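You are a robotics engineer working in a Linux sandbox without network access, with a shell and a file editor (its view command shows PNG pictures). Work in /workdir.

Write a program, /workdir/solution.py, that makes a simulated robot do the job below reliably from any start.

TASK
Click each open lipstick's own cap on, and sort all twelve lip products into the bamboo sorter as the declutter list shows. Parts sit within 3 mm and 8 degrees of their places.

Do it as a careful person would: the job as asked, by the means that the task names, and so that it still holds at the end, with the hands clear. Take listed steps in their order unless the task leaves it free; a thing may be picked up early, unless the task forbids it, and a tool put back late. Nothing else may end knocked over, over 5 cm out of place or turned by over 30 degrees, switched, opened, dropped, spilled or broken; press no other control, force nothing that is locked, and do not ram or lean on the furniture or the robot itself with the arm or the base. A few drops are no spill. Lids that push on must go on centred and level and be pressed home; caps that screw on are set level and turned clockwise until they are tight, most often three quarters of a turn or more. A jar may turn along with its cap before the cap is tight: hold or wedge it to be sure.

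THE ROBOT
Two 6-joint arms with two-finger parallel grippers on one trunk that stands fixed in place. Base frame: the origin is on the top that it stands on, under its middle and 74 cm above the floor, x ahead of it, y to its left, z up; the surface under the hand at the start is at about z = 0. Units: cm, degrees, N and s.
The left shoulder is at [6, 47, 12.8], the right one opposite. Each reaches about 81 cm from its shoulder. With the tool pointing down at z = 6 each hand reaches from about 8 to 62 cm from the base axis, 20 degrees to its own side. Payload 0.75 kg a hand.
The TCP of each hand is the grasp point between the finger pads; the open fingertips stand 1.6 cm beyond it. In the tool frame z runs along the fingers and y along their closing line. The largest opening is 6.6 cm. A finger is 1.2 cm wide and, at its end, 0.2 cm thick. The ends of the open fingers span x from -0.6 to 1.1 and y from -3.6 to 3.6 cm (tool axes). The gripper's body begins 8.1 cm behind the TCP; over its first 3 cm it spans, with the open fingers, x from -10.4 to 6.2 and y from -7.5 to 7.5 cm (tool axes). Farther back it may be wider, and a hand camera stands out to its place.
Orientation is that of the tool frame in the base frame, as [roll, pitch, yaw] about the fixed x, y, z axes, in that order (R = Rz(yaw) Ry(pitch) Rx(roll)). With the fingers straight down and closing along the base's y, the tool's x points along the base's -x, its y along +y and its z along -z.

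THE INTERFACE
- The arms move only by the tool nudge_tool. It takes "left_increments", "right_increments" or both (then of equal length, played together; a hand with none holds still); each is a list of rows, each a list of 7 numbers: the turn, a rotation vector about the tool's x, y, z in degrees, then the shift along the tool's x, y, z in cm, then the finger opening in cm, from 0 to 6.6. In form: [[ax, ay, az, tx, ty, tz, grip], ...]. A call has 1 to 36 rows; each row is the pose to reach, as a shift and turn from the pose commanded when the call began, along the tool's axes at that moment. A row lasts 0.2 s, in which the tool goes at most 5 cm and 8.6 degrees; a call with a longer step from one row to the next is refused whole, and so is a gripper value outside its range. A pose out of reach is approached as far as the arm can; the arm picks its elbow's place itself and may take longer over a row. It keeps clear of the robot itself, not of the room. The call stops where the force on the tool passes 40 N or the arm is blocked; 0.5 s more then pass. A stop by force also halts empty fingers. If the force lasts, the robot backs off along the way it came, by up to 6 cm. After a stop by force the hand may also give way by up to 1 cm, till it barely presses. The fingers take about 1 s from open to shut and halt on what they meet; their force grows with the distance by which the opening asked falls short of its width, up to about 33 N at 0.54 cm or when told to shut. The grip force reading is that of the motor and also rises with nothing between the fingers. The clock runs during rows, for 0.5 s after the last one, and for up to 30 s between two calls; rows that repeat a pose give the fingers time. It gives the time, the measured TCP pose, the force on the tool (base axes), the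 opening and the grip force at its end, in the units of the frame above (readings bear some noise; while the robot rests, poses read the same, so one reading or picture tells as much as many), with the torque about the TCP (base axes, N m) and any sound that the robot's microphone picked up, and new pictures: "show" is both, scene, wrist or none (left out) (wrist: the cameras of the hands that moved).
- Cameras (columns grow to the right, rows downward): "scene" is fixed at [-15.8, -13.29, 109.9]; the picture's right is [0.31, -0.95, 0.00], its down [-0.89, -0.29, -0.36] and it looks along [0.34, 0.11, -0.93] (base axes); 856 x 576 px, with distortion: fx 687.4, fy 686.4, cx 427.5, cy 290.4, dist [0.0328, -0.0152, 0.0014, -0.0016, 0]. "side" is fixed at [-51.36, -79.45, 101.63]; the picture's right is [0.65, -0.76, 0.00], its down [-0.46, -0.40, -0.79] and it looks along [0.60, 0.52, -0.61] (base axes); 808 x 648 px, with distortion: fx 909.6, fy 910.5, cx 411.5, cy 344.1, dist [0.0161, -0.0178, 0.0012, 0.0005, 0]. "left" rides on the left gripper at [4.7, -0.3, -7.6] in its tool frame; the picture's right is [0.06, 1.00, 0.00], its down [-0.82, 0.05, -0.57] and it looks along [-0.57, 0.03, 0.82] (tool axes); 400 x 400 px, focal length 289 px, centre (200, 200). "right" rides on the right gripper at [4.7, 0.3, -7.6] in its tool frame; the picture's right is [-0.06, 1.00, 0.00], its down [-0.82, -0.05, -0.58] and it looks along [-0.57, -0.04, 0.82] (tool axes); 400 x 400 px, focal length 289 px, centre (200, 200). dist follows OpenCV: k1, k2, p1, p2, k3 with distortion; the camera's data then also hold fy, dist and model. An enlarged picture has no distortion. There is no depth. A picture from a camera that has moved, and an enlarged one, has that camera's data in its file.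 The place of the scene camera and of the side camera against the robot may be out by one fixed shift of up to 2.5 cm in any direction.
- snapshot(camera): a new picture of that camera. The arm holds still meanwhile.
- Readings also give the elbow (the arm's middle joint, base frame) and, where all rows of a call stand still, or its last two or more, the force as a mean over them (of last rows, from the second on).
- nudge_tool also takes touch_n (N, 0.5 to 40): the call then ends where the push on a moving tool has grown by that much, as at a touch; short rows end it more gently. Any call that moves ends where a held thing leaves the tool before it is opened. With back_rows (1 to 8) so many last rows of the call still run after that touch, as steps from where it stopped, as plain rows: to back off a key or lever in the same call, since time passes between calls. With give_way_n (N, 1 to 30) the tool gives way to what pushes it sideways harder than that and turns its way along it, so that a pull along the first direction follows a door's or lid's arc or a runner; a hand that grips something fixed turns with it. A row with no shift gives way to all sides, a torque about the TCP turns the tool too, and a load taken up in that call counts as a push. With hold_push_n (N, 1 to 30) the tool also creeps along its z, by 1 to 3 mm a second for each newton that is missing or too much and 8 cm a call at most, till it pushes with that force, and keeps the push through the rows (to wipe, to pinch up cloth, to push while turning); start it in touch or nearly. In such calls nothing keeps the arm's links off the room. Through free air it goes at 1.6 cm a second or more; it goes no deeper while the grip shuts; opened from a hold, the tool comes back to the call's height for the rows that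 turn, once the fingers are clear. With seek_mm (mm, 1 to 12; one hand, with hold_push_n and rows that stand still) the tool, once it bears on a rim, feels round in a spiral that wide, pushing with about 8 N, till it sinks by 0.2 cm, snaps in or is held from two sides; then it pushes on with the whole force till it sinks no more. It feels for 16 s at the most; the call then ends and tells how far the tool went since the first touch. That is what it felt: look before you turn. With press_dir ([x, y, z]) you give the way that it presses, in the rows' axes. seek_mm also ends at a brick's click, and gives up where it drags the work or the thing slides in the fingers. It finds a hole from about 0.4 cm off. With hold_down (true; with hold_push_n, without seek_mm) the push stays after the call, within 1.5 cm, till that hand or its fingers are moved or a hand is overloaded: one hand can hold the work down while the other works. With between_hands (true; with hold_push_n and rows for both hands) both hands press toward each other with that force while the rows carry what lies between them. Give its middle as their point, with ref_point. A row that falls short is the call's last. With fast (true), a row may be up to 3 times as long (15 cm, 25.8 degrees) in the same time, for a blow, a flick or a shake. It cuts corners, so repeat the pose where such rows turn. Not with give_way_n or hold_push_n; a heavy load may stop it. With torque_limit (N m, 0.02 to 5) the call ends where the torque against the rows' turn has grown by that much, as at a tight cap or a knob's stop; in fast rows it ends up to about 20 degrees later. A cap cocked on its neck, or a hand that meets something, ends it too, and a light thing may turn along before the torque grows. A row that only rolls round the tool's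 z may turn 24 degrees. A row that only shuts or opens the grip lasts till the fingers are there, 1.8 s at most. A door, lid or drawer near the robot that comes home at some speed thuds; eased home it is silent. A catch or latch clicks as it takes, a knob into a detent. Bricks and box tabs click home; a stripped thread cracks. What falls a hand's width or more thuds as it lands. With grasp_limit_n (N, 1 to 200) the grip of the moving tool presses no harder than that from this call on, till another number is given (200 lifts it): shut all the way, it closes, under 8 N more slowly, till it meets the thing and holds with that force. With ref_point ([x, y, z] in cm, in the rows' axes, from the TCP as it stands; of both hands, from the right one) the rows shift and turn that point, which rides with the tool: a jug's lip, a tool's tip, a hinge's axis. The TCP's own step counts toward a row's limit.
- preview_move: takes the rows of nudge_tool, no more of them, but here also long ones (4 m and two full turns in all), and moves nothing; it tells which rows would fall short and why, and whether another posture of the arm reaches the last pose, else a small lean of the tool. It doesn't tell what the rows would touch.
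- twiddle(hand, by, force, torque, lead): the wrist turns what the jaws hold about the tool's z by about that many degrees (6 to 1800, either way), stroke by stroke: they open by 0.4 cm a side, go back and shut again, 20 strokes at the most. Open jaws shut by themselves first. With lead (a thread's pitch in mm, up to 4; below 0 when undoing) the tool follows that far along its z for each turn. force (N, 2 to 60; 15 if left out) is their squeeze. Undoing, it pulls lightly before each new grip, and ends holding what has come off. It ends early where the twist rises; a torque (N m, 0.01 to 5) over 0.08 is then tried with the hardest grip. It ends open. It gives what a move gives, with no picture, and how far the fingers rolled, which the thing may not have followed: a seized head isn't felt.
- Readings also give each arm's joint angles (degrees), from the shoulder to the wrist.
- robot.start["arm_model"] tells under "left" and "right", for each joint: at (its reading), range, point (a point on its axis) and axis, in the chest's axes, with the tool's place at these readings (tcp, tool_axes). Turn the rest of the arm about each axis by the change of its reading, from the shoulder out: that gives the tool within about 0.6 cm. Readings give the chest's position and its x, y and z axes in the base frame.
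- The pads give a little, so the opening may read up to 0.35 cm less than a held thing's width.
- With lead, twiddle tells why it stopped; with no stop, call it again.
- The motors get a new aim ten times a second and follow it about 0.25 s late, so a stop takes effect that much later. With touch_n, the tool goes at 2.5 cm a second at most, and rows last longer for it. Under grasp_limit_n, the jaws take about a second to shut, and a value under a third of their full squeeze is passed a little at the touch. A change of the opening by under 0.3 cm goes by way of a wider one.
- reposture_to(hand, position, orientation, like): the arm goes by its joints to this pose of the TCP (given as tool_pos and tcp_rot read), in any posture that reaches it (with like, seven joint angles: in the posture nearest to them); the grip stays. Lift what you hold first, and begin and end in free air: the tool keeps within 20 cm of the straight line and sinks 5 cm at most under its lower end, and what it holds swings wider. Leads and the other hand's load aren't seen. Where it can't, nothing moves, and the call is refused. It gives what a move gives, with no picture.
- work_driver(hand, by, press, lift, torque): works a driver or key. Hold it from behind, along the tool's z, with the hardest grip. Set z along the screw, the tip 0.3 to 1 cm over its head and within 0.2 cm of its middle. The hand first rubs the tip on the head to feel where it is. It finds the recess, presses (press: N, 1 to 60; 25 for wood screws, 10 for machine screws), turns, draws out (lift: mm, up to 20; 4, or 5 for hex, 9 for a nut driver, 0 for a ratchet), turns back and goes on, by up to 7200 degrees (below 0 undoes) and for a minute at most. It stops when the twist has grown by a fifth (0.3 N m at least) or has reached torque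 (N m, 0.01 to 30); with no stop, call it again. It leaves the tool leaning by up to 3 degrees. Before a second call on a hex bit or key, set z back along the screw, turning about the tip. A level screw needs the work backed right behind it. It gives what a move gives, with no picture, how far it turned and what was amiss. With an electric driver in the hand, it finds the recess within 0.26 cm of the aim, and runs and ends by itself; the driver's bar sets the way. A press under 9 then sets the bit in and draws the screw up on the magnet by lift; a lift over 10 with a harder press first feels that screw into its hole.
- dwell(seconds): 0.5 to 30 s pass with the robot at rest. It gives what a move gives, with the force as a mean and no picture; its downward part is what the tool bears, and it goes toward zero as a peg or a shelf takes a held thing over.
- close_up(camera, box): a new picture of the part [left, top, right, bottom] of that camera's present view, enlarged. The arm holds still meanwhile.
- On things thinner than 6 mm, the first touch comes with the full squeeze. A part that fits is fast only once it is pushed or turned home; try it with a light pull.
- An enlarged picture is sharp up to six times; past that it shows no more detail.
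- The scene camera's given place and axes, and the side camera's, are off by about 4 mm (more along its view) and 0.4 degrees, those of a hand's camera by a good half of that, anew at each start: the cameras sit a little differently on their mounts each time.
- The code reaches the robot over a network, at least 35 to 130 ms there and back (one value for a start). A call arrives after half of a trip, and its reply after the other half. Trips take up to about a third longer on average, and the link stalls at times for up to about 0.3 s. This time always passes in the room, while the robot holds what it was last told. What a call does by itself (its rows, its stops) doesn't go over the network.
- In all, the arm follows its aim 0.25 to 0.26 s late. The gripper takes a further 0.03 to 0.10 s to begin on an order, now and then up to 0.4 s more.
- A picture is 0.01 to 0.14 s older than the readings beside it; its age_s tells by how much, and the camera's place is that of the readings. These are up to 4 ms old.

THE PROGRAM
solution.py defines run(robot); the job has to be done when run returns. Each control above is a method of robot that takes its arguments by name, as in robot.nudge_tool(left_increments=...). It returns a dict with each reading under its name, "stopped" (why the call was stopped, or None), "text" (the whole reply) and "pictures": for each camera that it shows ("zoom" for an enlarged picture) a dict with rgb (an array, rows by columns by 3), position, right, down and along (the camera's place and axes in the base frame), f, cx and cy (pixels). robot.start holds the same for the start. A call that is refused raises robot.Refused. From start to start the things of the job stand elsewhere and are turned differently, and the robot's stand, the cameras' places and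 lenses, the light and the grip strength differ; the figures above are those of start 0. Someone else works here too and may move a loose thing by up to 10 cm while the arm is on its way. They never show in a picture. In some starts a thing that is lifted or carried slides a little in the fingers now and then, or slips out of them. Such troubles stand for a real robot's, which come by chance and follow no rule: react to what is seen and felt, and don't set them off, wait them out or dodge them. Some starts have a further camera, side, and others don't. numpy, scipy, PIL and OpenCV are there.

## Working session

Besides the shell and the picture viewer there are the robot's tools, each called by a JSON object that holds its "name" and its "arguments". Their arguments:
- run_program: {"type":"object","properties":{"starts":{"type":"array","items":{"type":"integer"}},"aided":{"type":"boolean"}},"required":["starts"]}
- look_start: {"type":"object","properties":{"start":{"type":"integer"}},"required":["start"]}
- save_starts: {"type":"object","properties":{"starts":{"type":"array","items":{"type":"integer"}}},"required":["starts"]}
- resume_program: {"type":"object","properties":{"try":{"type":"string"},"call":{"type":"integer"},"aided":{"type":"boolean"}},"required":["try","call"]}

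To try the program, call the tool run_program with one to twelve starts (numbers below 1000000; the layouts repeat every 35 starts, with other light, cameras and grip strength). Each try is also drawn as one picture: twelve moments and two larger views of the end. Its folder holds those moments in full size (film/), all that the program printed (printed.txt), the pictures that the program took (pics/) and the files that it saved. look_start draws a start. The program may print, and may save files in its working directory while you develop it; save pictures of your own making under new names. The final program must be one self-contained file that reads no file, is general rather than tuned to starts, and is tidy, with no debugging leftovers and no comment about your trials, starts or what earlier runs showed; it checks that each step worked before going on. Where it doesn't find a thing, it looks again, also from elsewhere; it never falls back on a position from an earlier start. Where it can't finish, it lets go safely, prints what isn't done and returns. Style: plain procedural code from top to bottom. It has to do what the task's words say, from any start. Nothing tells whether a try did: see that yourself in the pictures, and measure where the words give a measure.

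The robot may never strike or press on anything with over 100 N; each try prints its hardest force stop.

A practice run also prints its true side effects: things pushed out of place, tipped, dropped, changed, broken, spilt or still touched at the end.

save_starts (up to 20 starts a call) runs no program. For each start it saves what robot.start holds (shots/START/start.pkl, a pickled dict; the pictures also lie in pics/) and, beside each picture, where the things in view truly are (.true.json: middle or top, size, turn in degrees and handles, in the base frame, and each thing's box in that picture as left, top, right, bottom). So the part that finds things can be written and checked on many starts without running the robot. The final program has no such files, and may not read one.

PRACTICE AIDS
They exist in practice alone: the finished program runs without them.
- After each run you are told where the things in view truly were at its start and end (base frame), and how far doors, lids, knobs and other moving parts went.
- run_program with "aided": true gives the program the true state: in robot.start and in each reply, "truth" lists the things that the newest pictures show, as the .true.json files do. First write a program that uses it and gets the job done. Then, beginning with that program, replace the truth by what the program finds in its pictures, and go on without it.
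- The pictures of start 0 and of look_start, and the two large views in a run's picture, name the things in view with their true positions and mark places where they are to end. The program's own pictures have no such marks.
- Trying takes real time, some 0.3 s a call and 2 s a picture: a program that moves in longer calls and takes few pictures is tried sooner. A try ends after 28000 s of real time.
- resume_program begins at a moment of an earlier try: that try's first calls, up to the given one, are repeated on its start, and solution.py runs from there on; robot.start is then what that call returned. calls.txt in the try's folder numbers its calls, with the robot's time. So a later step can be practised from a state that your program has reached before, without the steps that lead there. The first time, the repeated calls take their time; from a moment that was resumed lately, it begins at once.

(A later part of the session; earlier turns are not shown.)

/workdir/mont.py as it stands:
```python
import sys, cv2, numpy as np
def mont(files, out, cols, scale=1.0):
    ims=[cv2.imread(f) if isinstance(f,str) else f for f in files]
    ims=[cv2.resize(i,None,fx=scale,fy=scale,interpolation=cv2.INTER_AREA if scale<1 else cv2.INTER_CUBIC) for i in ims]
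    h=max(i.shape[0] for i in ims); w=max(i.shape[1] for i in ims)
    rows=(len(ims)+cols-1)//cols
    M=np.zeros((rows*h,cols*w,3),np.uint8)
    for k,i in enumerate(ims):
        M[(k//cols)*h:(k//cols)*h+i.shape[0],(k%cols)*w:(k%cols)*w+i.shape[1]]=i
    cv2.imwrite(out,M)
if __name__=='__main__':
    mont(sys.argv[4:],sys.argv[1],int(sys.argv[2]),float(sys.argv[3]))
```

View /workdir/v/b.png

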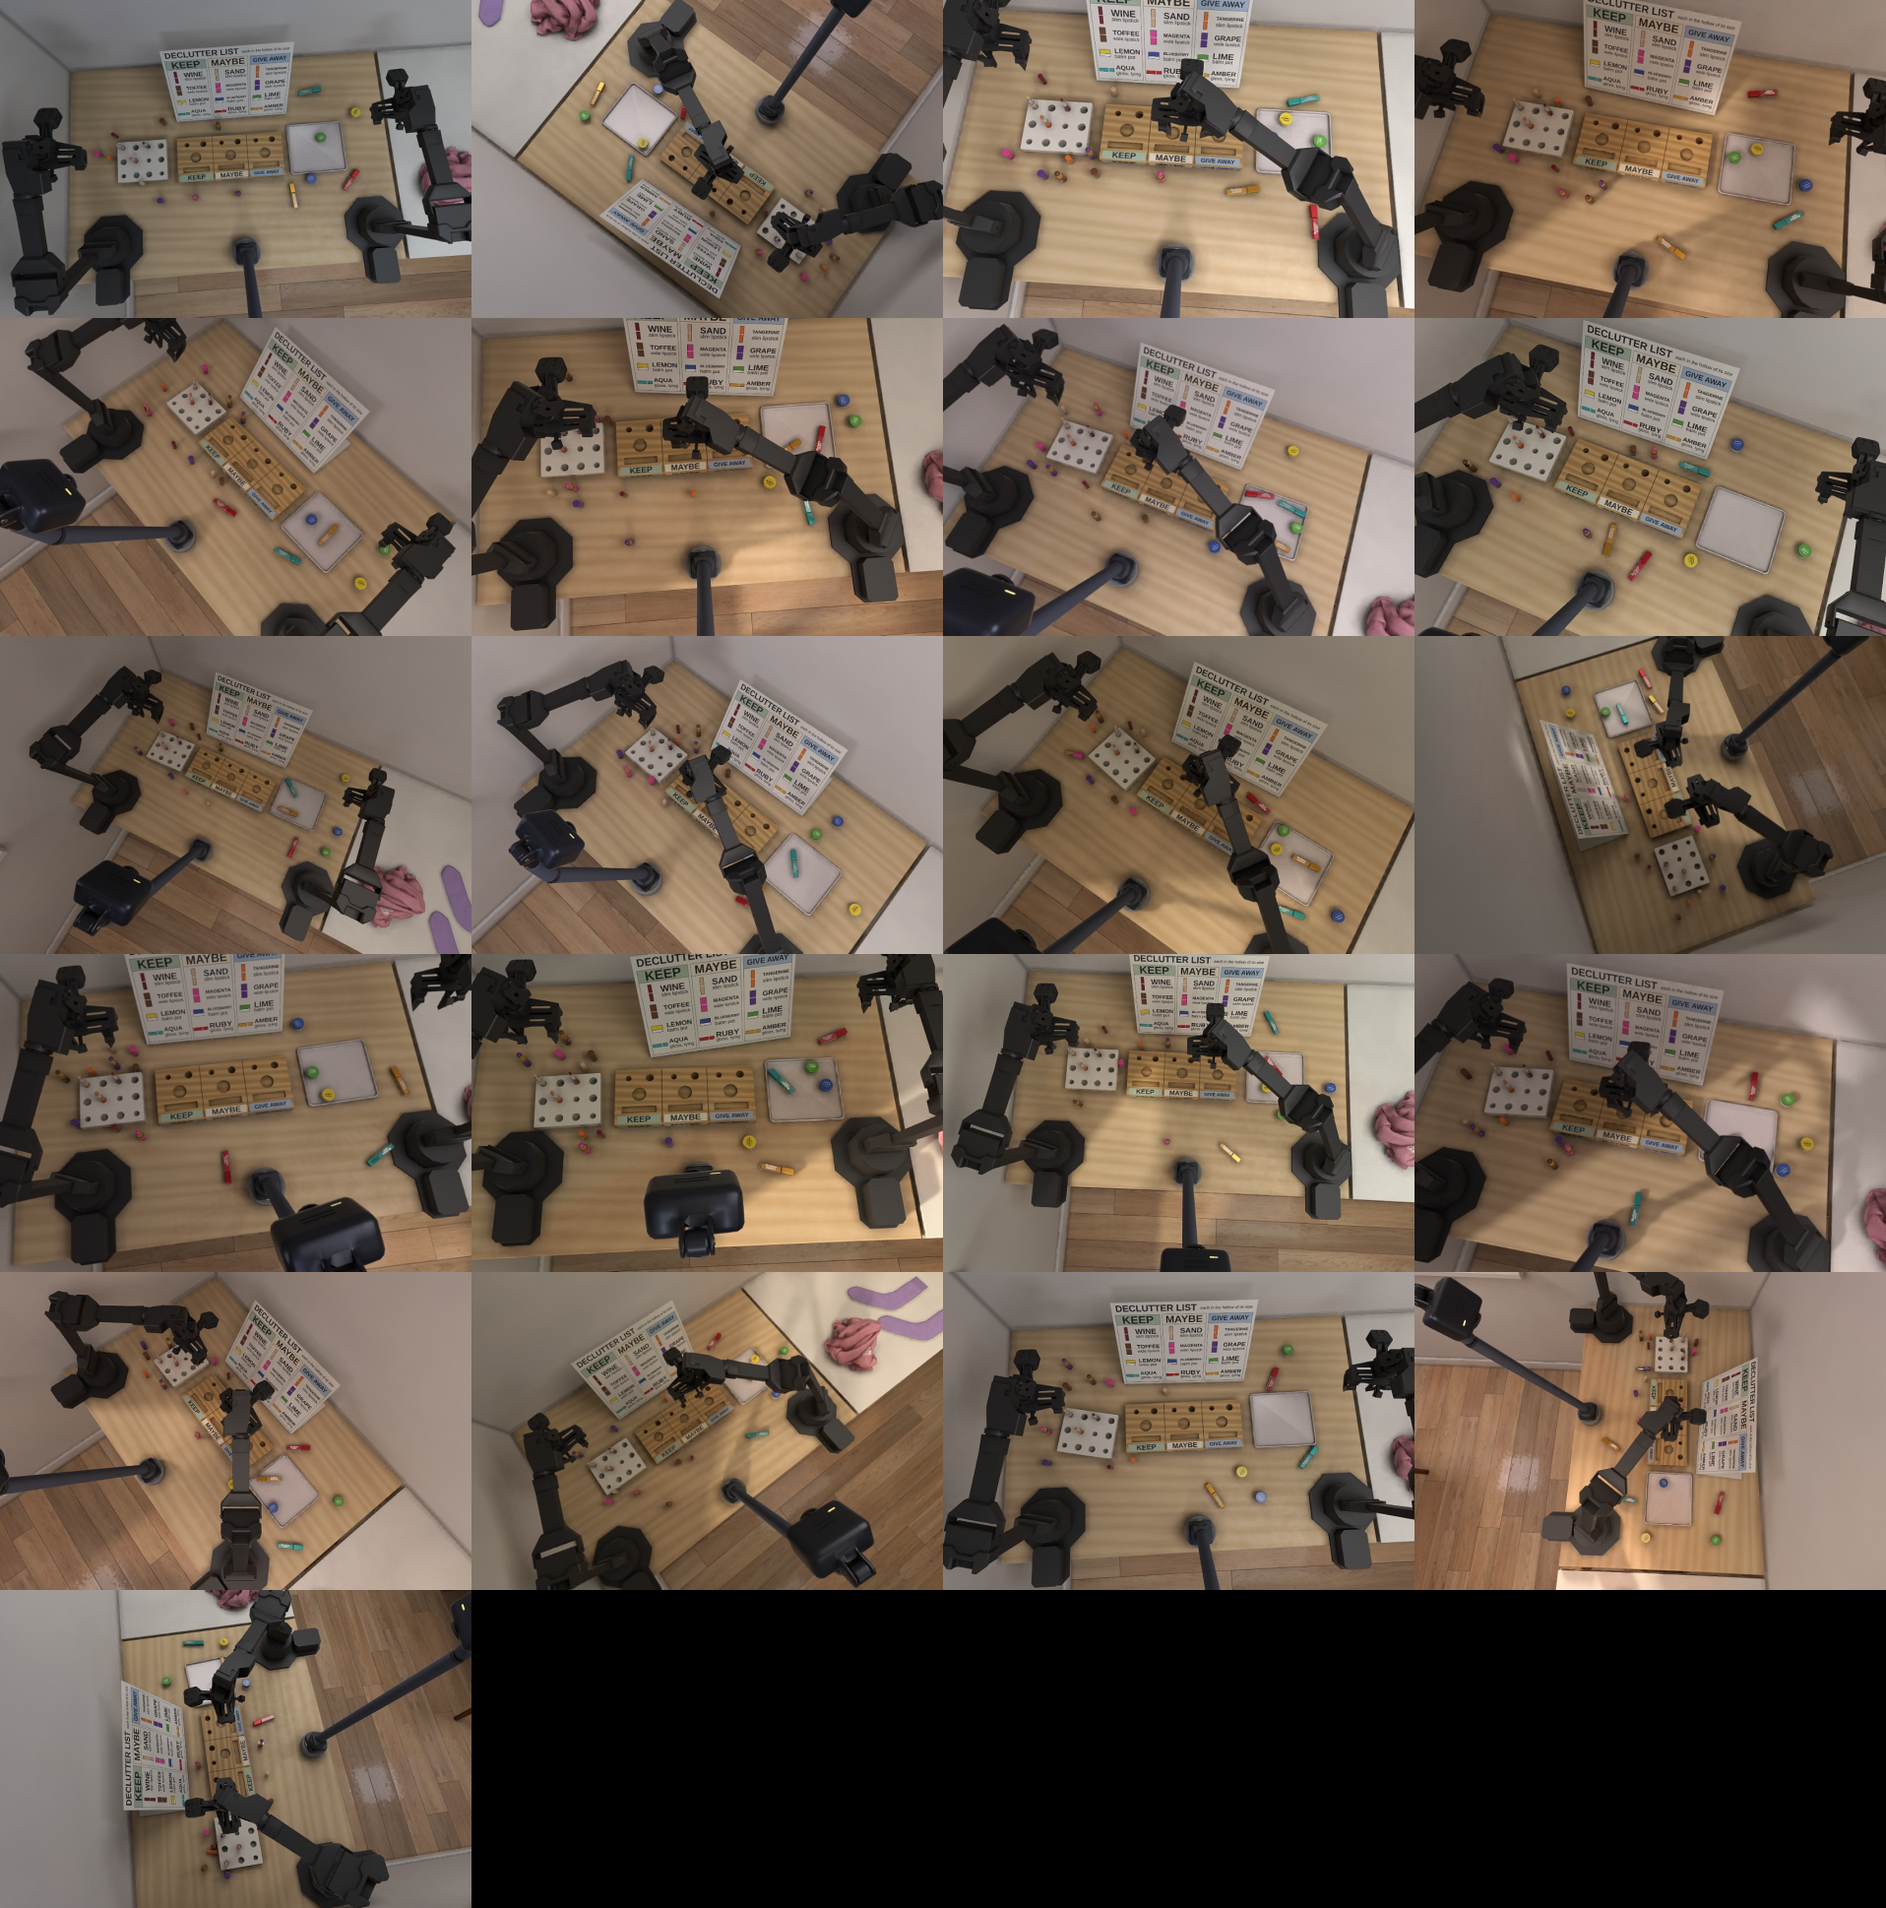

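```bash
cd /workdir; python3 -c "
import pickle,numpy as np,cv2
A=pickle.load(open('allt.pkl','rb'))
for s,T in A.items():
    for n,t in T.items():
        if t['tilt']: print(s,t)
img=np.full((800,1400,3),255,np.uint8)
def px(x,y): return (int(700-y*10),int(700-x*10))
for g in range(-70,71,10):
    cv2.line(img,px(-10,g),px(70,g),(220,220,220)); cv2.line(img,px(g,-70),px(g,70),(220,220,220))
for s,T in A.items():
    for n,t in T.items():
        c=t['centre']
        col=(0,0,255) if 'cap' in n else (255,0,0) if 'slim' in n else (255,0,255) if 'lipstick' in n else (0,160,0) if 'pot' in n else (0,140,255)
        cv2.circle(img,px(c[0],c[1]),5,col,-1)
        cv2.putText(img,str(s),px(c[0],c[1]-.6),0,0.35,col)
for y in (47,-47,0): cv2.circle(img,px(6 if y else 0,y),90 if y else 40,(0,0,0),2)
cv2.imwrite('v/a.png',img)
# nearest neighbour
for s,T in A.items():
    P=[(n,np.array(t['centre'][:2])) for n,t in T.items()]
    d=sorted((round(float(np.linalg.norm(a[1]-b[1])),1),a[0],b[0]) for i,a in enumerate(P) for b in P[:i])
    print(s,d[0],d[1][0])
"
```

```text
11 {'name': 'magenta lipstick', 'centre': [17.4, 31.5, 1.0], 'size': [2.0, 2.0, 6.8], 'yaw': -91.0, 'tilt': 90, 'foot_top_z': [-0.3, 2.3]}
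11 {'name': 'grape lipstick', 'centre': [25.6, 33.4, 1.0], 'size': [2.0, 2.0, 6.8], 'yaw': -100.0, 'tilt': 90, 'foot_top_z': [-0.2, 2.1], 'box': [233, 0, 260, 48]}
24 {'name': 'magenta lipstick', 'centre': [26.9, 44.9, 1.0], 'size': [2.0, 2.0, 6.8], 'yaw': -161.0, 'tilt': 90, 'foot_top_z': [-0.4, 2.3]}
33 {'name': 'grape lipstick', 'centre': [22.3, 23.4, 1.0], 'size': [2.0, 2.0, 6.8], 'yaw': -87.0, 'tilt': 90, 'foot_top_z': [-0.2, 2.1]}
34 {'name': 'slim tangerine lipstick cap', 'centre': [45.1, 33.3, 0.7], 'size': [1.4, 1.4, 4.2], 'yaw': -103.0, 'tilt': 90, 'foot_top_z': [-0.2, 1.6], 'box': [286, 135, 314, 168]}
0 (6.1, 'slim wine lipstick cap', 'slim sand lipstick') 6.9
1 (4.0, 'toffee lipstick cap', 'grape lipstick') 4.3
2 (6.9, 'slim tangerine lipstick', 'slim sand lipstick') 6.9
3 (4.5, 'slim sand lipstick cap', 'slim wine lipstick cap') 5.0
4 (5.4, 'slim wine lipstick cap', 'magenta lipstick') 6.9
5 (5.0, 'square amber gloss', 'square ruby gloss') 5.0
6 (4.8, 'toffee lipstick cap', 'slim sand lipstick cap') 5.4
7 (4.6, 'toffee lipstick cap', 'slim sand lipstick') 5.3
8 (5.8, 'toffee lipstick cap', 'magenta lipstick') 5.9
9 (4.7, 'toffee lipstick cap', 'slim tangerine lipstick cap') 6.9
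10 (4.5, 'slim sand lipstick cap', 'slim wine lipstick') 5.8
11 (4.9, 'toffee lipstick cap', 'slim sand lipstick cap') 5.6
12 (6.0, 'square aqua gloss', 'magenta lipstick') 6.9
13 (3.3, 'toffee lipstick cap', 'slim tangerine lipstick cap') 5.0
14 (5.7, 'slim tangerine lipstick cap', 'slim sand lipstick') 6.1
15 (5.0, 'slim tangerine lipstick cap', 'toffee lipstick') 6.9
16 (5.3, 'slim tangerine lipstick cap', 'toffee lipstick') 5.5
17 (4.4, 'slim tangerine lipstick cap', 'slim wine lipstick') 5.6
18 (4.0, 'toffee lipstick cap', 'slim sand lipstick cap') 6.9
19 (5.9, 'slim sand lipstick cap', 'magenta lipstick') 6.9
20 (6.4, 'square aqua gloss', 'lime balm pot') 6.9
21 (5.5, 'slim sand lipstick cap', 'slim wine lipstick') 6.3
22 (6.8, 'toffee lipstick cap', 'slim wine lipstick cap') 6.9
23 (3.6, 'slim tangerine lipstick cap', 'slim wine lipstick') 5.8
24 (4.7, 'slim tangerine lipstick cap', 'toffee lipstick') 5.5
25 (5.2, 'slim tangerine lipstick cap', 'slim sand lipstick cap') 5.8
26 (4.4, 'slim tangerine lipstick cap', 'slim sand lipstick') 5.3
27 (3.9, 'slim tangerine lipstick cap', 'magenta lipstick') 4.1
28 (4.8, 'toffee lipstick cap', 'slim sand lipstick cap') 5.0
29 (4.2, 'slim sand lipstick cap', 'grape lipstick') 5.9
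30 (4.7, 'toffee lipstick', 'slim wine lipstick') 6.4
31 (5.4, 'toffee lipstick cap', 'slim wine lipstick cap') 6.9
32 (6.9, 'slim tangerine lipstick', 'slim sand lipstick') 6.9
33 (4.4, 'slim tangerine lipstick cap', 'toffee lipstick') 4.9
34 (2.0, 'slim tangerine lipstick cap', 'slim wine lipstick cap') 4.9
```

View /workdir/v/a.png

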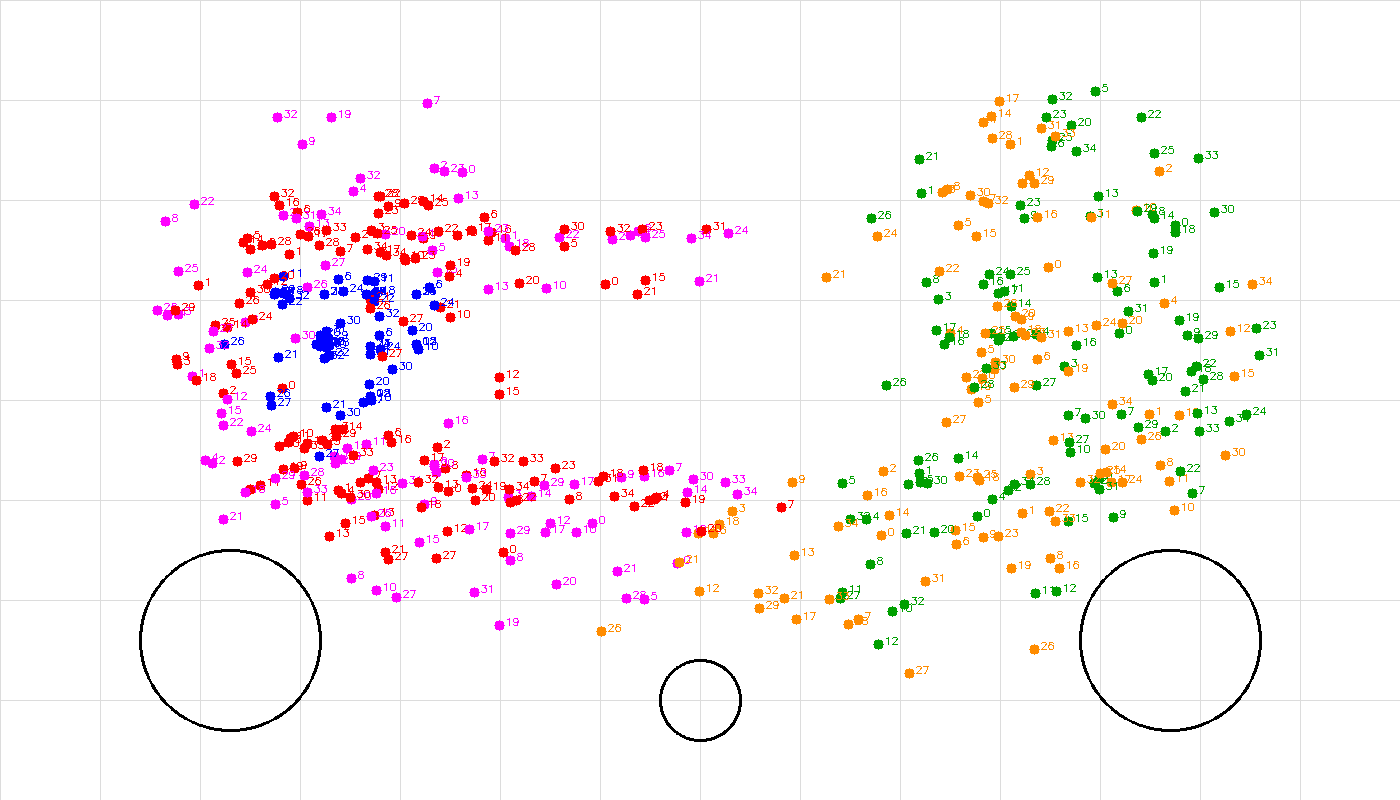

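```bash
cd /workdir; cat > solution.py <<'E'
import numpy as np, os, time, sys
def run(robot):
    print(os.getcwd(), os.listdir('.'), sys.version, os.cpu_count())
    try: print(os.listdir('/workdir'))
    except Exception as e: print(e)
    print({k:v for k,v in robot.start.items() if k=='truth'})
    t=time.time()
    r=robot.close_up(camera='scene',box=[170,140,370,340]); print(time.time()-t)
    print({k:v for k,v in r.items() if k not in('pictures',)})
    print({c:{a:(b if a!='rgb' else b.shape) for a,b in p.items()} for c,p in r['pictures'].items()})
    r=robot.close_up(camera='scene',box=[310,170,590,360]); print(time.time()-t)
    print({c:{a:(b if a!='rgb' else b.shape) for a,b in p.items()} for c,p in r['pictures'].items()})
    r=robot.close_up(camera='side',box=[160,260,360,460]); print(time.time()-t)
    print({c:{a:(b if a!='rgb' else b.shape) for a,b in p.items()} for c,p in r['pictures'].items()})
    r=robot.close_up(camera='left',box=[0,0,400,400]); print(time.time()-t)
    print({c:{a:(b if a!='rgb' else b.shape) for a,b in p.items()} for c,p in r['pictures'].items()})
    r=robot.close_up(camera='left',box=[40,0,220,100]); print(time.time()-t)
    print({c:{a:(b if a!='rgb' else b.shape) for a,b in p.items()} for c,p in r['pictures'].items()})
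    r=robot.nudge_tool(left_increments=[[0,0,0,2*i,0,1.5*i,6.6] for i in range(1,9)],show='wrist'); print(time.time()-t)
    print(r['text']); print(r.keys())
    r=robot.preview_move(left_increments=[[0,0,0,-30,-50,0,6.6]]); print(r)
    r=robot.snapshot(camera='left'); print(time.time()-t);print(r['text'])
    r=robot.close_up(camera='left',box=[0,0,400,400]); print(time.time()-t)
E
```

```text
(no output)
```

{"name": "run_program", "arguments": {"starts": [0], "aided": true}}

```text
start 0: the program ran to its end; ended at 3 s after 9 calls; force stops 0; side effects: none; picture: runs/003_start0/film.png
truly, at the start (base frame, cm): slim wine lipstick middle [35.6, 28.4, 4.8], turned -90.0 degrees; slim sand lipstick middle [35.6, 37.6, 4.8], turned -90.0 degrees; slim tangerine lipstick middle [30.4, 33.0, 4.8], turned -90.0 degrees; toffee lipstick middle [17.7, 10.8, 3.4], turned 48.0 degrees; magenta lipstick middle [13.7, 2.3, 3.4], turned -98.0 degrees; grape lipstick middle [52.8, 23.8, 3.4], turned -66.0 degrees; lemon balm pot middle [47.5, -47.5, 1.2], turned -102.0 degrees; blueberry balm pot middle [36.7, -41.9, 1.6], turned -96.0 degrees; lime balm pot middle [18.4, -27.7, 1.2], turned 84.0 degrees; square aqua gloss middle [32.2, -28.2, 1.3], turned 148.0 degrees; square ruby gloss middle [43.3, -34.8, 0.9], turned -92.0 degrees; square amber gloss middle [16.5, -18.1, 0.9], turned -110.0 degrees; slim wine lipstick cap middle [31.2, 41.8, 2.1], turned -115.0 degrees; slim sand lipstick cap middle [20.9, 25.2, 2.1], turned -24.0 degrees; slim tangerine lipstick cap middle [41.6, 9.5, 2.1], turned -146.0 degrees; toffee lipstick cap middle [14.8, 19.7, 1.9], turned -140.0 degrees
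truly, at the end (base frame, cm): slim wine lipstick middle [35.6, 28.4, 4.8], turned -90.0 degrees; slim sand lipstick middle [35.6, 37.6, 4.8], turned -90.0 degrees; slim tangerine lipstick middle [30.4, 33.0, 4.8], turned -90.0 degrees; toffee lipstick middle [17.7, 10.8, 3.4], turned 48.0 degrees; magenta lipstick middle [13.7, 2.3, 3.4], turned -98.0 degrees; grape lipstick middle [52.8, 23.8, 3.4], turned -66.0 degrees; lemon balm pot middle [47.5, -47.5, 1.2], turned -102.0 degrees; blueberry balm pot middle [36.7, -41.9, 1.6], turned -96.0 degrees; lime balm pot middle [18.4, -27.7, 1.2], turned 84.0 degrees; square aqua gloss middle [32.2, -28.2, 1.3], turned 148.0 degrees; square ruby gloss middle [43.3, -34.8, 0.9], turned -92.0 degrees; square amber gloss middle [16.5, -18.1, 0.9], turned -110.0 degrees; slim wine lipstick cap middle [31.2, 41.8, 2.1], turned -115.0 degrees; slim sand lipstick cap middle [20.9, 25.2, 2.1], turned -24.0 degrees; slim tangerine lipstick cap middle [41.6, 9.5, 2.1], turned -146.0 degrees; toffee lipstick cap middle [14.8, 19.7, 1.9], turned -140.0 degrees
8.6 cm and 0.0 degrees; no clear posture reaches the last pose from here)', 'left hand would fall short': 'row 1 (row 1: the arm is stretched; short by 18.6 cm and 0.0 degrees; no clear posture reaches the last pose from here)', 'truth': [{'name': 'slim wine lipstick', 'centre': [35.6, 28.4, 4.8], 'size': [1.4, 1.4, 8.3], 'yaw': -90.0, 'tilt': 0, 'foot_top_z': [0.7, 9.0]}, {'name': 'slim sand lipstick', 'centre': [35.6, 37.6, 4.8], 'size': [1.4, 1.4, 8.3], 'yaw': -90.0, 'tilt': 0, 'foot_top_z': [0.7, 9.0]}, {'name': 'slim tangerine lipstick', 'centre': [30.4, 33.0, 4.8], 'size': [1.4, 1.4, 8.3], 'yaw': -90.0, 'tilt': 0, 'foot_top_z': [0.7, 9.0]}, {'name': 'toffee lipstick', 'centre':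 [17.7, 10.8, 3.4], 'size': [2.0, 2.0, 6.8], 'yaw': 48.0, 'tilt': 0, 'foot_top_z': [0.0, 6.8]}, {'name': 'magenta lipstick', 'centre': [13.7, 2.3, 3.4], 'size': [2.0, 2.0, 6.8], 'yaw': -98.0, 'tilt': 0, 'foot_top_z': [0.0, 6.8]}, {'name': 'grape lipstick', 'centre': [52.8, 23.8, 3.4], 'size': [2.0, 2.0, 6.8], 'yaw': -66.0, 'tilt': 0, 'foot_top_z': [0.0, 6.8]}, {'name': 'lemon balm pot', 'centre': [47.5, -47.5, 1.2], 'size': [3.6, 3.6, 2.4], 'yaw': -102.0, 'tilt': 0, 'foot_top_z': [0.0, 2.4]}, {'name': 'blueberry balm pot', 'centre': [36.7, -41.9, 1.6], 'size': [3.6, 3.6, 2.4], 'yaw': -96.0, 'tilt': 0, 'foot_top_z': [0.4, 2.8]}, {'name': 'lime balm pot', 'centre': [18.4, -27.7, 1.2], 'size': [3.6, 3.6, 2.4], 'yaw': 84.0, 'tilt': 0, 'foot_top_z': [0.0, 2.4]}, {'name': 'square aqua gloss', 'centre': [32.2, -28.2, 1.3], 'size': [9.2, 1.7, 1.7], 'yaw': 148.0, 'tilt': 0, 'foot_top_z': [0.4, 2.1]}, {'name': 'square ruby gloss', 'centre': [43.3, -34.8, 0.9], 'size': [9.2, 1.7, 1.7], 'yaw': -92.0, 'tilt': 0, 'foot_top_z': [0.0, 1.7]}, {'name': 'square amber gloss', 'centre': [16.5, -18.1, 0.9], 'size': [9.2, 1.7, 1.7], 'yaw': -110.0, 'tilt': 0, 'foot_top_z': [0.0, 1.7]}, {'name': 'slim wine lipstick cap', 'centre': [31.2, 41.8, 2.1], 'size': [1.4, 1.4, 4.2], 'yaw': -115.0, 'tilt': 0, 'foot_top_z': [0.0, 4.2]}, {'name': 'slim sand lipstick cap', 'centre': [20.9, 25.2, 2.1], 'size': [1.4, 1.4, 4.2], 'yaw': -24.0, 'tilt': 0, 'foot_top_z': [0.0, 4.2]}, {'name': 'slim tangerine lipstick cap', 'centre': [41.6, 9.5, 2.1], 'size': [1.4, 1.4, 4.2], 'yaw': -146.0, 'tilt': 0, 'foot_top_z': [0.0, 4.2]}, {'name': 'toffee lipstick cap', 'centre': [14.8, 19.7, 1.9], 'size': [2.0, 2.0, 3.8], 'yaw': -140.0, 'tilt': 0, 'foot_top_z': [0.0, 3.8]}], 'pictures': {}}
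9.450577974319458
taken
9.933745861053467
```

```bash
cd /workdir; ls -R runs/003_start0 | head -50; cat runs/003_start0/calls.txt | cut -c1-300; cut -c1-700 runs/003_start0/printed.txt
```

```text
runs/003_start0:
calls.txt
film
film.png
pics
printed.txt
solution.py

runs/003_start0/film:
00_0s.png
01_0s.png
02_0s.png
03_0s.png
04_0s.png
05_0s.png
06_3s.png
07_3s.png
08_3s.png
09_3s.png
10_3s.png
11_3s.png

runs/003_start0/pics:
000_left.json
000_left.png
000_right.json
000_right.png
000_scene.json
000_scene.png
000_side.json
000_side.png
001_zoom.json
001_zoom.png
002_zoom.json
002_zoom.png
003_zoom.json
003_zoom.png
004_zoom.json
004_zoom.png
005_zoom.json
005_zoom.png
006_left.json
006_left.png
008_left.json
008_left.png
009_zoom.json
009_zoom.png
1 0.1 s close_up
2 0.2 s close_up
3 0.3 s close_up
4 0.4 s close_up
5 0.4 s close_up
6 2.7 s nudge_tool
7 2.8 s preview_move
8 2.8 s snapshot
9 2.9 s close_up
/workdir/runs/003_start0 ['.link', 'solution.py', 'printed.txt', 'pics'] 3.13.15 (main, Aug  5 2026, 12:25:43) [GCC 15.3.0] 2
['shots', 'solution.py', 'v', 'allt.pkl', 'mont.py', 'tab.py', 'pics', 'start0', 'runs']
{'truth': [{'name': 'slim wine lipstick', 'centre': [35.6, 28.4, 4.8], 'size': [1.4, 1.4, 8.3], 'yaw': -90.0, 'tilt': 0, 'foot_top_z': [0.7, 9.0]}, {'name': 'slim sand lipstick', 'centre': [35.6, 37.6, 4.8], 'size': [1.4, 1.4, 8.3], 'yaw': -90.0, 'tilt': 0, 'foot_top_z': [0.7, 9.0]}, {'name': 'slim tangerine lipstick', 'centre': [30.4, 33.0, 4.8], 'size': [1.4, 1.4, 8.3], 'yaw': -90.0, 'tilt': 0, 'foot_top_z': [0.7, 9.0]}, {'name': 'toffee lipstick', 'centre': [17.7, 10.8, 3.4], 'size': [2.0, 2.0, 6.8], 'yaw': 48.0, 'tilt': 0, 'foot_top_z': [0.0, 6.8]}, {'name': 'magenta lipstick', 'centre': [13.7, 2.3, 3.4], 'size': [2.0, 2.0, 6.8], 'yaw': -98.0, 'tilt':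 0, 'foot_top_z': [0.0, 6.8]}, {'name
2.1071224212646484
{'stopped': None, 'text': '2.87 times; it has an f, cx and cy of its own', '2.87 times; it has an f, cx and cy of its own': '', 'truth': [{'name': 'slim wine lipstick', 'centre': [35.6, 28.4, 4.8], 'size': [1.4, 1.4, 8.3], 'yaw': -90.0, 'tilt': 0, 'foot_top_z': [0.7, 9.0]}, {'name': 'slim sand lipstick', 'centre': [35.6, 37.6, 4.8], 'size': [1.4, 1.4, 8.3], 'yaw': -90.0, 'tilt': 0, 'foot_top_z': [0.7, 9.0]}, {'name': 'slim tangerine lipstick', 'centre': [30.4, 33.0, 4.8], 'size': [1.4, 1.4, 8.3], 'yaw': -90.0, 'tilt': 0, 'foot_top_z': [0.7, 9.0]}, {'name': 'toffee lipstick', 'centre': [17.7, 10.8, 3.4], 'size': [2.0, 2.0, 6.8], 'yaw': 48.0, 'tilt': 0, 'foot_top_z': [0.0, 6.8]}, {'name': 'mag
{'zoom': {'position': array([-15.8 , -13.29, 109.9 ]), 'right': array([ 0.3104, -0.9506,  0.    ]), 'down': array([-0.8864, -0.2895, -0.3613]), 'along': array([ 0.3434,  0.1121, -0.9325]), 'f': 1975.3, 'cx': 878.1, 'cy': 432.3, 'age_s': 0.092, 'rgb': (575, 856, 3)}}
3.4087307453155518
{'zoom': {'position': array([-15.8 , -13.29, 109.9 ]), 'right': array([ 0.3104, -0.9506,  0.    ]), 'down': array([-0.8864, -0.2895, -0.3613]), 'along': array([ 0.3434,  0.1121, -0.9325]), 'f': 2078.4, 'cx': 359.6, 'cy': 364.3, 'age_s': 0.038, 'rgb': (575, 856, 3)}}
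4.8588502407073975
{'zoom': {'position': array([-51.36, -79.45, 101.63]), 'right': array([ 0.6521, -0.7581,  0.    ]), 'down': array([-0.4644, -0.3995, -0.7904]), 'along': array([ 0.5992,  0.5155, -0.6126]), 'f': 2949.1, 'cx': 894.8, 'cy': 272.4, 'age_s': 0.087, 'rgb': (648, 808, 3)}}
5.269872665405273
{'zoom': {'position': array([28.85, 41.01, 40.2 ]), 'right': array([-0.059 ,  0.9982,  0.005 ]), 'down': array([0.824 , 0.0459, 0.5648]), 'along': array([ 0.5636,  0.0375, -0.8252]), 'f': 288.9, 'cx': 200.0, 'cy': 200.0, 'age_s': 0.028, 'rgb': (400, 400, 3)}}
5.747048377990723
{'zoom': {'position': array([28.85, 41.01, 40.2 ]), 'right': array([-0.059 ,  0.9982,  0.0049]), 'down': array([0.824 , 0.0459, 0.5648]), 'along': array([ 0.5636,  0.0374, -0.8252]), 'f': 642.0, 'cx': 355.6, 'cy': 444.4, 'age_s': 0.021, 'rgb': (400, 400, 3)}}
8.5888090133667
time_s: 2.7
left_tool_pos: [19.86, 41.51, 22.39]
left_tcp_rot: [179.4, -1.3, -179.2]
left_contact_force: [-1.4, 0.7, -3.3]
left_ft_torque: [0.07, 0.07, -0.01]
left_gripper_width: 6.57
left_grasp_force: 0.0
left_joint angles: [21.7, -39.5, 0.0, 124.5, -0.1, 96.4, 22.4]
left_elbow: [-7.3, 52.27, 39.74]
right_tool_pos: [39.54, -47.04, 20.35]
right_tcp_rot: [-179.8, -0.7, -179.8]
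right_contact_force: [2.2, -0.3, 1.6]
right_ft_torque: [0.07, 0.19, 0.02]
right_gripper_width: 6.6
right_grasp_force: 0.0
right_joint angles: [0.1, -3.8, 0.0, 99.2, -0.2, 85.4, -0.2]
right_elbow: [10.02, -47.05, 43.02]
left joints allow a turn about the tool's z of: [190.0, -150.0]
the left upper arm leant on something, up to 26 N
chest position: [0.01, 0.01, 12.79]
chest axes: [[1.0, 0.0, 0.0], [0.0, 1.0, 0.0], [0.0, 0.0, 1.0]]
stops so far: 1
stopped in row 8 (left hand): the arm was blocked (upper arm on something outside); the commanded pose is now the measured one
dict_keys(['stopped', 'text', 'time_s', 'left_tool_pos', 'left_tcp_rot', 'left_contact_force', 'left_ft_torque', 'left_gripper_width', 'left_grasp_force', 'left_joint angles', 'left_elbow', 'right_tool_pos', 'right_tcp_rot', 'right_contact_force', 'right_ft_torque', 'right_gripper_width', 'right_grasp_force', 'right_joint angles', 'right_elbow', "left joints allow a turn about the tool's z of", 'the left upper arm leant on something, up to 26 N', 'chest position', 'chest axes', 'stops so far', 'stopped in row 8 (left hand)', 'truth', 'pictures'])
{'stopped': None, 'text': 'left hand would fall short: row 1 (row 1: the arm is stretched; short by 18.6 cm and 0.0 degrees; no clear posture reaches the last pose from here)', 'left hand would fall short': 'row 1 (row 1: the arm is stretched; short by 18.6 cm and 0.0 degrees; no clear posture reaches the last pose from here)', 'truth': [{'name': 'slim wine lipstick', 'centre': [35.6, 28.4, 4.8], 'size': [1.4, 1.4, 8.3], 'yaw': -90.0, 'tilt': 0, 'foot_top_z': [0.7, 9.0]}, {'name': 'slim sand lipstick', 'centre': [35.6, 37.6, 4.8], 'size': [1.4, 1.4, 8.3], 'yaw': -90.0, 'tilt': 0, 'foot_top_z': [0.7, 9.0]}, {'name': 'slim tangerine lipstick', 'centre': [30.4, 33.0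, 4.8], 'size': [1.4, 1.4, 8.
9.450577974319458
taken
9.933745861053467
```

```bash
cd /workdir; R=runs/003_start0; python3 mont.py v/a.png 2 1 $R/pics/00{1,2,3}_zoom.png $R/film/11_3s.png
```

```text
(no output)
```

View /workdir/v/a.png

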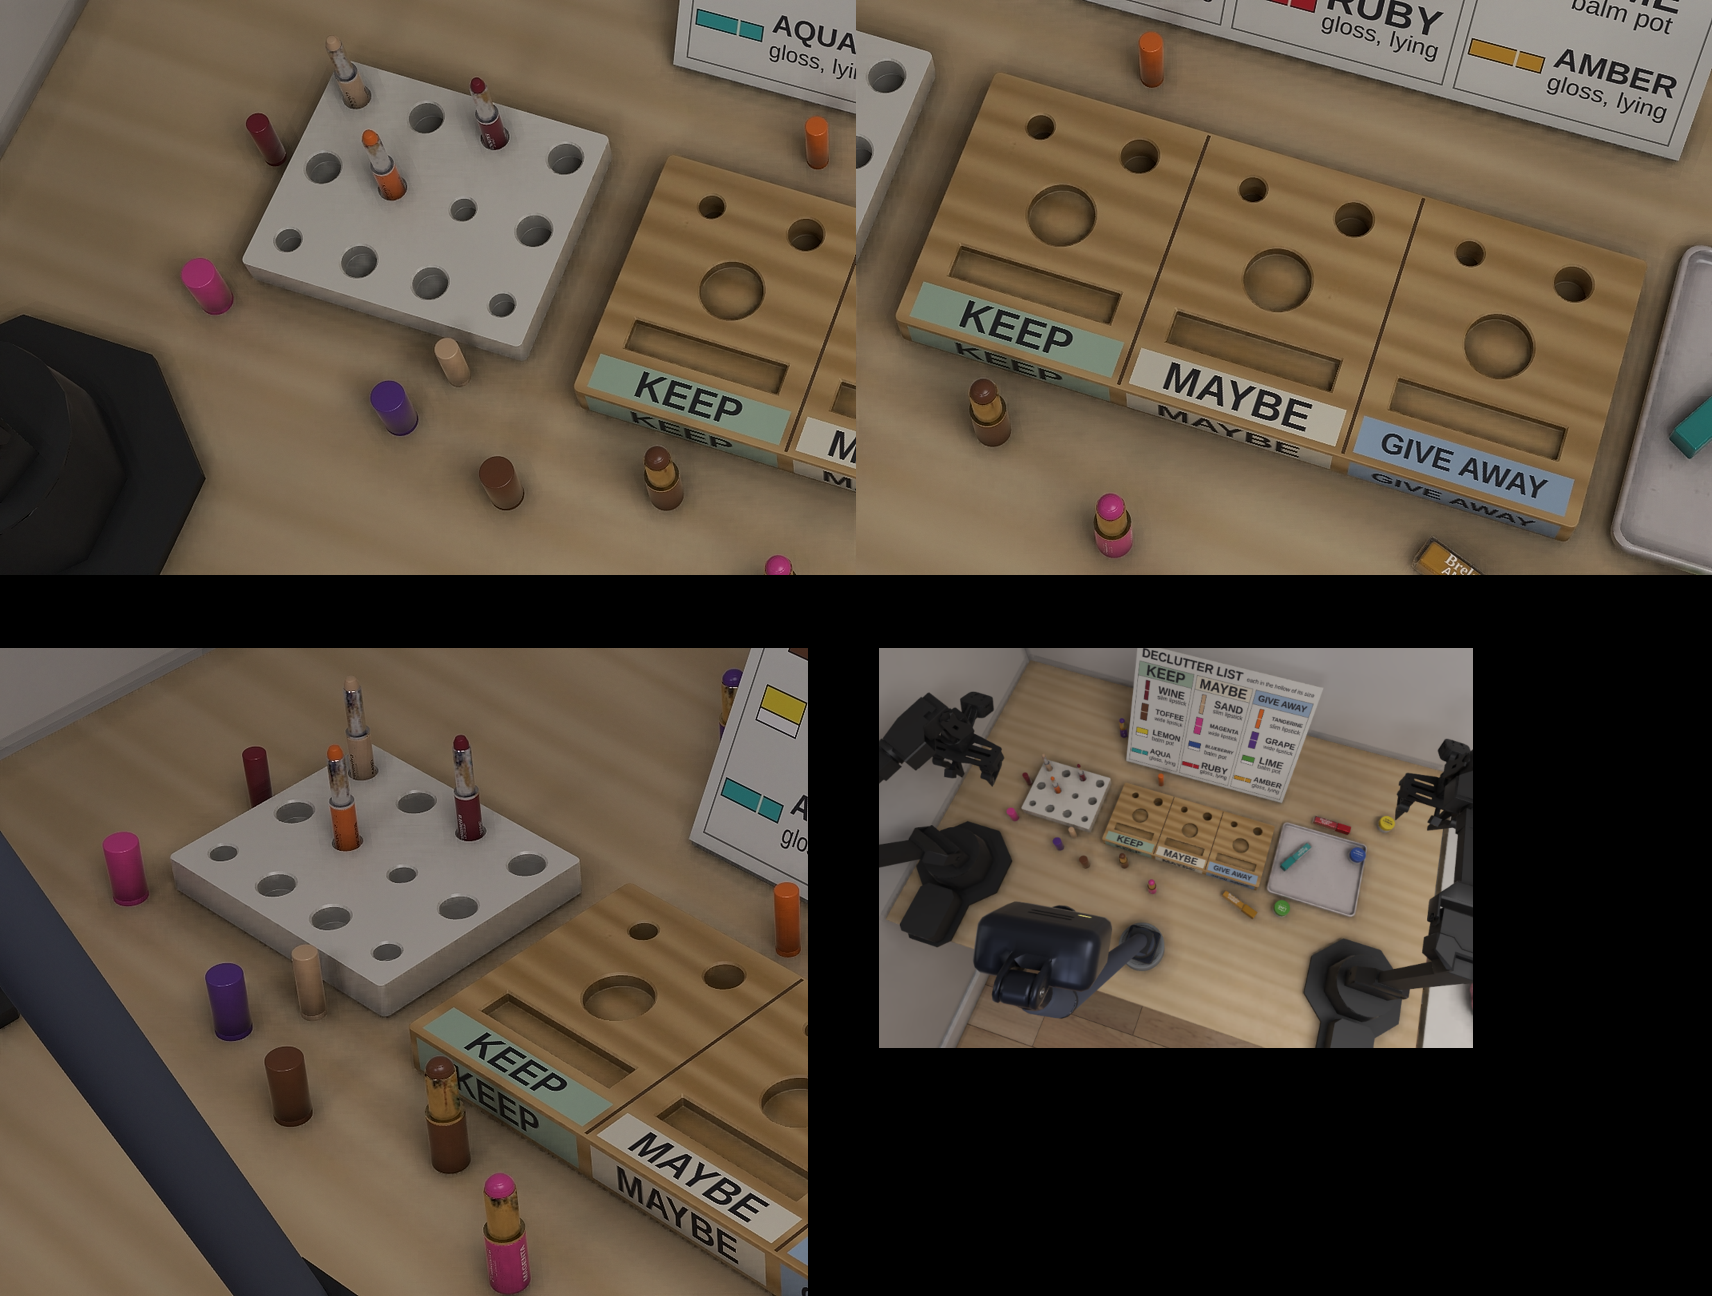

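View /workdir/runs/003_start0/film.png

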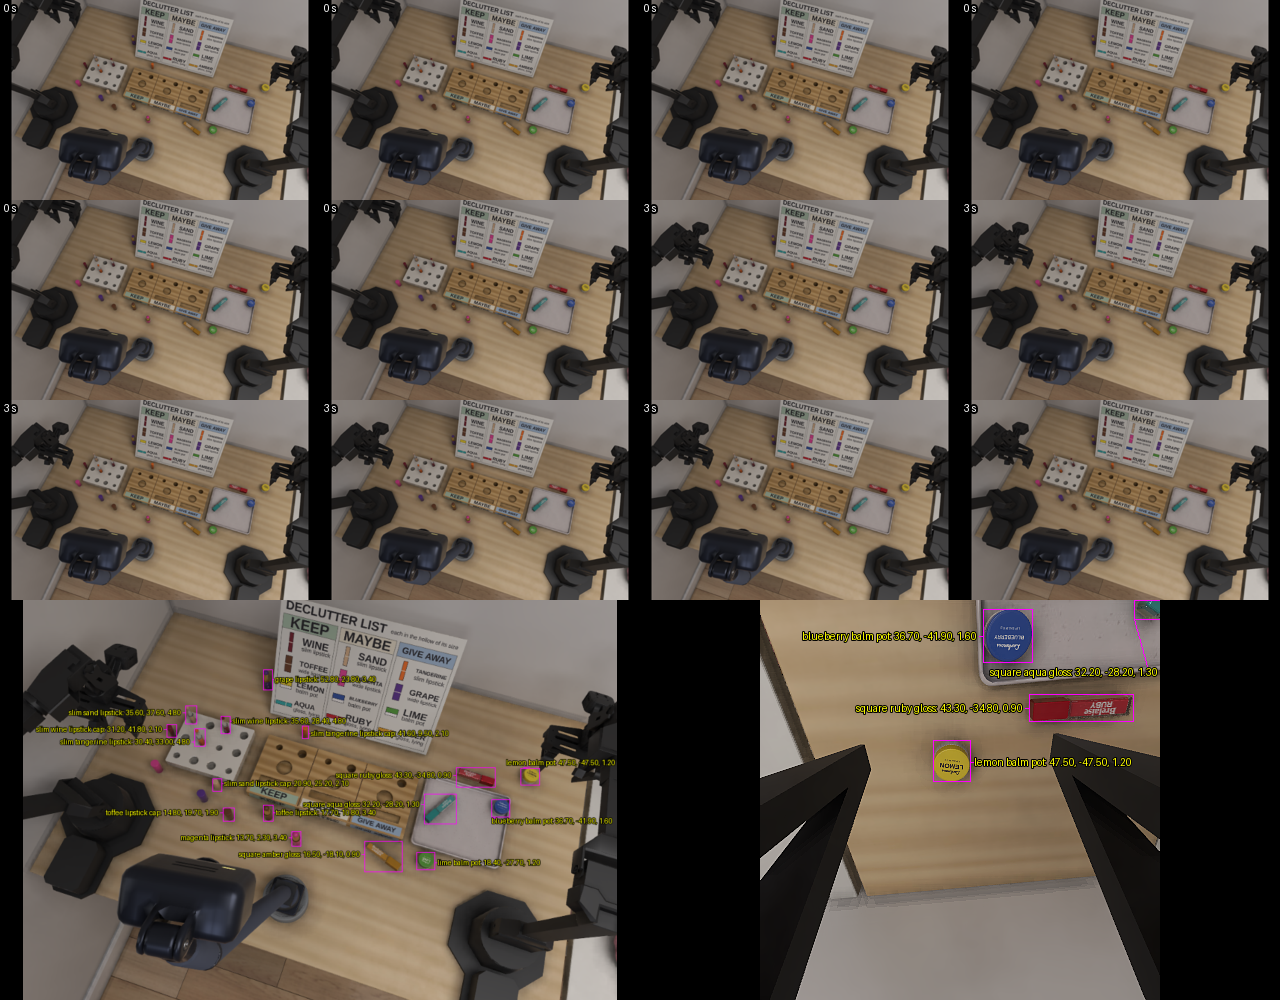

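```bash
cd /workdir; cat > dev.py <<'E'
import json, cv2, numpy as np, pickle
def load(path):
    p=json.load(open(path+'.json'))
    for k in ('position','right','down','along','dist'):
        if k in p: p[k]=np.array(p[k],float)
    p['rgb']=cv2.imread(path+'.png')[:,:,::-1].copy()
    return p
def save(path,rgb): cv2.imwrite(path,np.ascontiguousarray(rgb[:,:,::-1]) if rgb.ndim==3 else rgb)
def proj(p,X):
    d=np.asarray(X,float)-p['position']
    z=d@p['along']; x=d@p['right']/z; y=d@p['down']/z
    if 'dist' in p:
        k1,k2,p1,p2,k3=p['dist']; r=x*x+y*y; s=1+k1*r+k2*r*r
        x,y=x*s+2*p1*x*y+p2*(r+2*x*x), y*s+p1*(r+2*y*y)+2*p2*x*y
    return np.stack([p['f']*x+p['cx'],p.get('fy',p['f'])*y+p['cy']],-1)
def ray(p,uv):
    d=p['along']+p['right']*(uv[0]-p['cx'])/p['f']+p['down']*(uv[1]-p['cy'])/p['f']
    return d/np.linalg.norm(d)
def tri(ps,uvs):
    A=np.zeros((3,3));b=np.zeros(3)
    for p,uv in zip(ps,uvs):
        d=ray(p,uv);M=np.eye(3)-np.outer(d,d);A+=M;b+=M@p['position']
    return np.linalg.solve(A,b)
def ortho(p,x0,x1,y0,y1,z,s):
    xs=np.arange(x1,x0,-1/s); ys=np.arange(y1,y0,-1/s)
    X=np.stack(np.broadcast_arrays(xs[:,None],ys[None,:],z),-1)
    uv=proj(p,X).astype(np.float32)
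    return cv2.remap(p['rgb'],uv[...,0],uv[...,1],cv2.INTER_CUBIC)
E
python3 -c "
from dev import *
R='runs/003_start0/pics/'
a,b,c=[load(R+f'00{i}_zoom') for i in (1,2,3)]
for n,u,v in [('wine tip',(478,85),(461,742-648)),('sand tip',(333,44),(352,683-648)),('tang tip',(370,137),(335,751-648)),('rack h',(288,240),(223,853-648)),('rack h2',(502,305),(387,952-648)),('rack h3',(565,158),(527,865-648)),('slim',(712,207),(643,931-648)),('wide',(805,234),(724,976-648)),('pot',(732,290),(619,997-648)),('toffee cap top',(497,473),(285,1060-648)),('sand cap top',(447,349),(305,953-648))]:
    print(n,tri([a,c],[u,v]).round(2))
"

```

```text
wine tip [35.58 27.93  8.61]
sand tip [35.58 37.19  8.58]
tang tip [30.36 32.55  8.67]
rack h [25.16 37.33  2.27]
rack h2 [25.11 23.33  2.36]
rack h3 [35.69 23.47  2.15]
slim [34.92 13.48  2.96]
wide [34.99  7.52  2.9 ]
pot [30.04 10.44  3.  ]
toffee cap top [14.67 19.12  3.8 ]
sand cap top [20.79 24.68  4.2 ]
```

```bash
cd /workdir; python3 -c "
from dev import *
R='runs/003_start0/pics/'
a,b,c=[load(R+f'00{i}_zoom') for i in (1,2,3)]
o=ortho(b,18,40,-22,19,3.0,40)
for x in range(18,41,2):
    cv2.line(o,(0,int((40-x)*40)),(25,int((40-x)*40)),(255,255,255)); cv2.putText(o,str(x),(28,int((40-x)*40)+4),0,.5,(255,255,255))
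for y in range(-22,20,2):
    cv2.line(o,(int((19-y)*40),0),(int((19-y)*40),20),(255,255,255)); cv2.putText(o,str(y),(int((19-y)*40)-8,35),0,.5,(255,255,255))
save('v/a.png',o)
"

```

```text
(no output)
```

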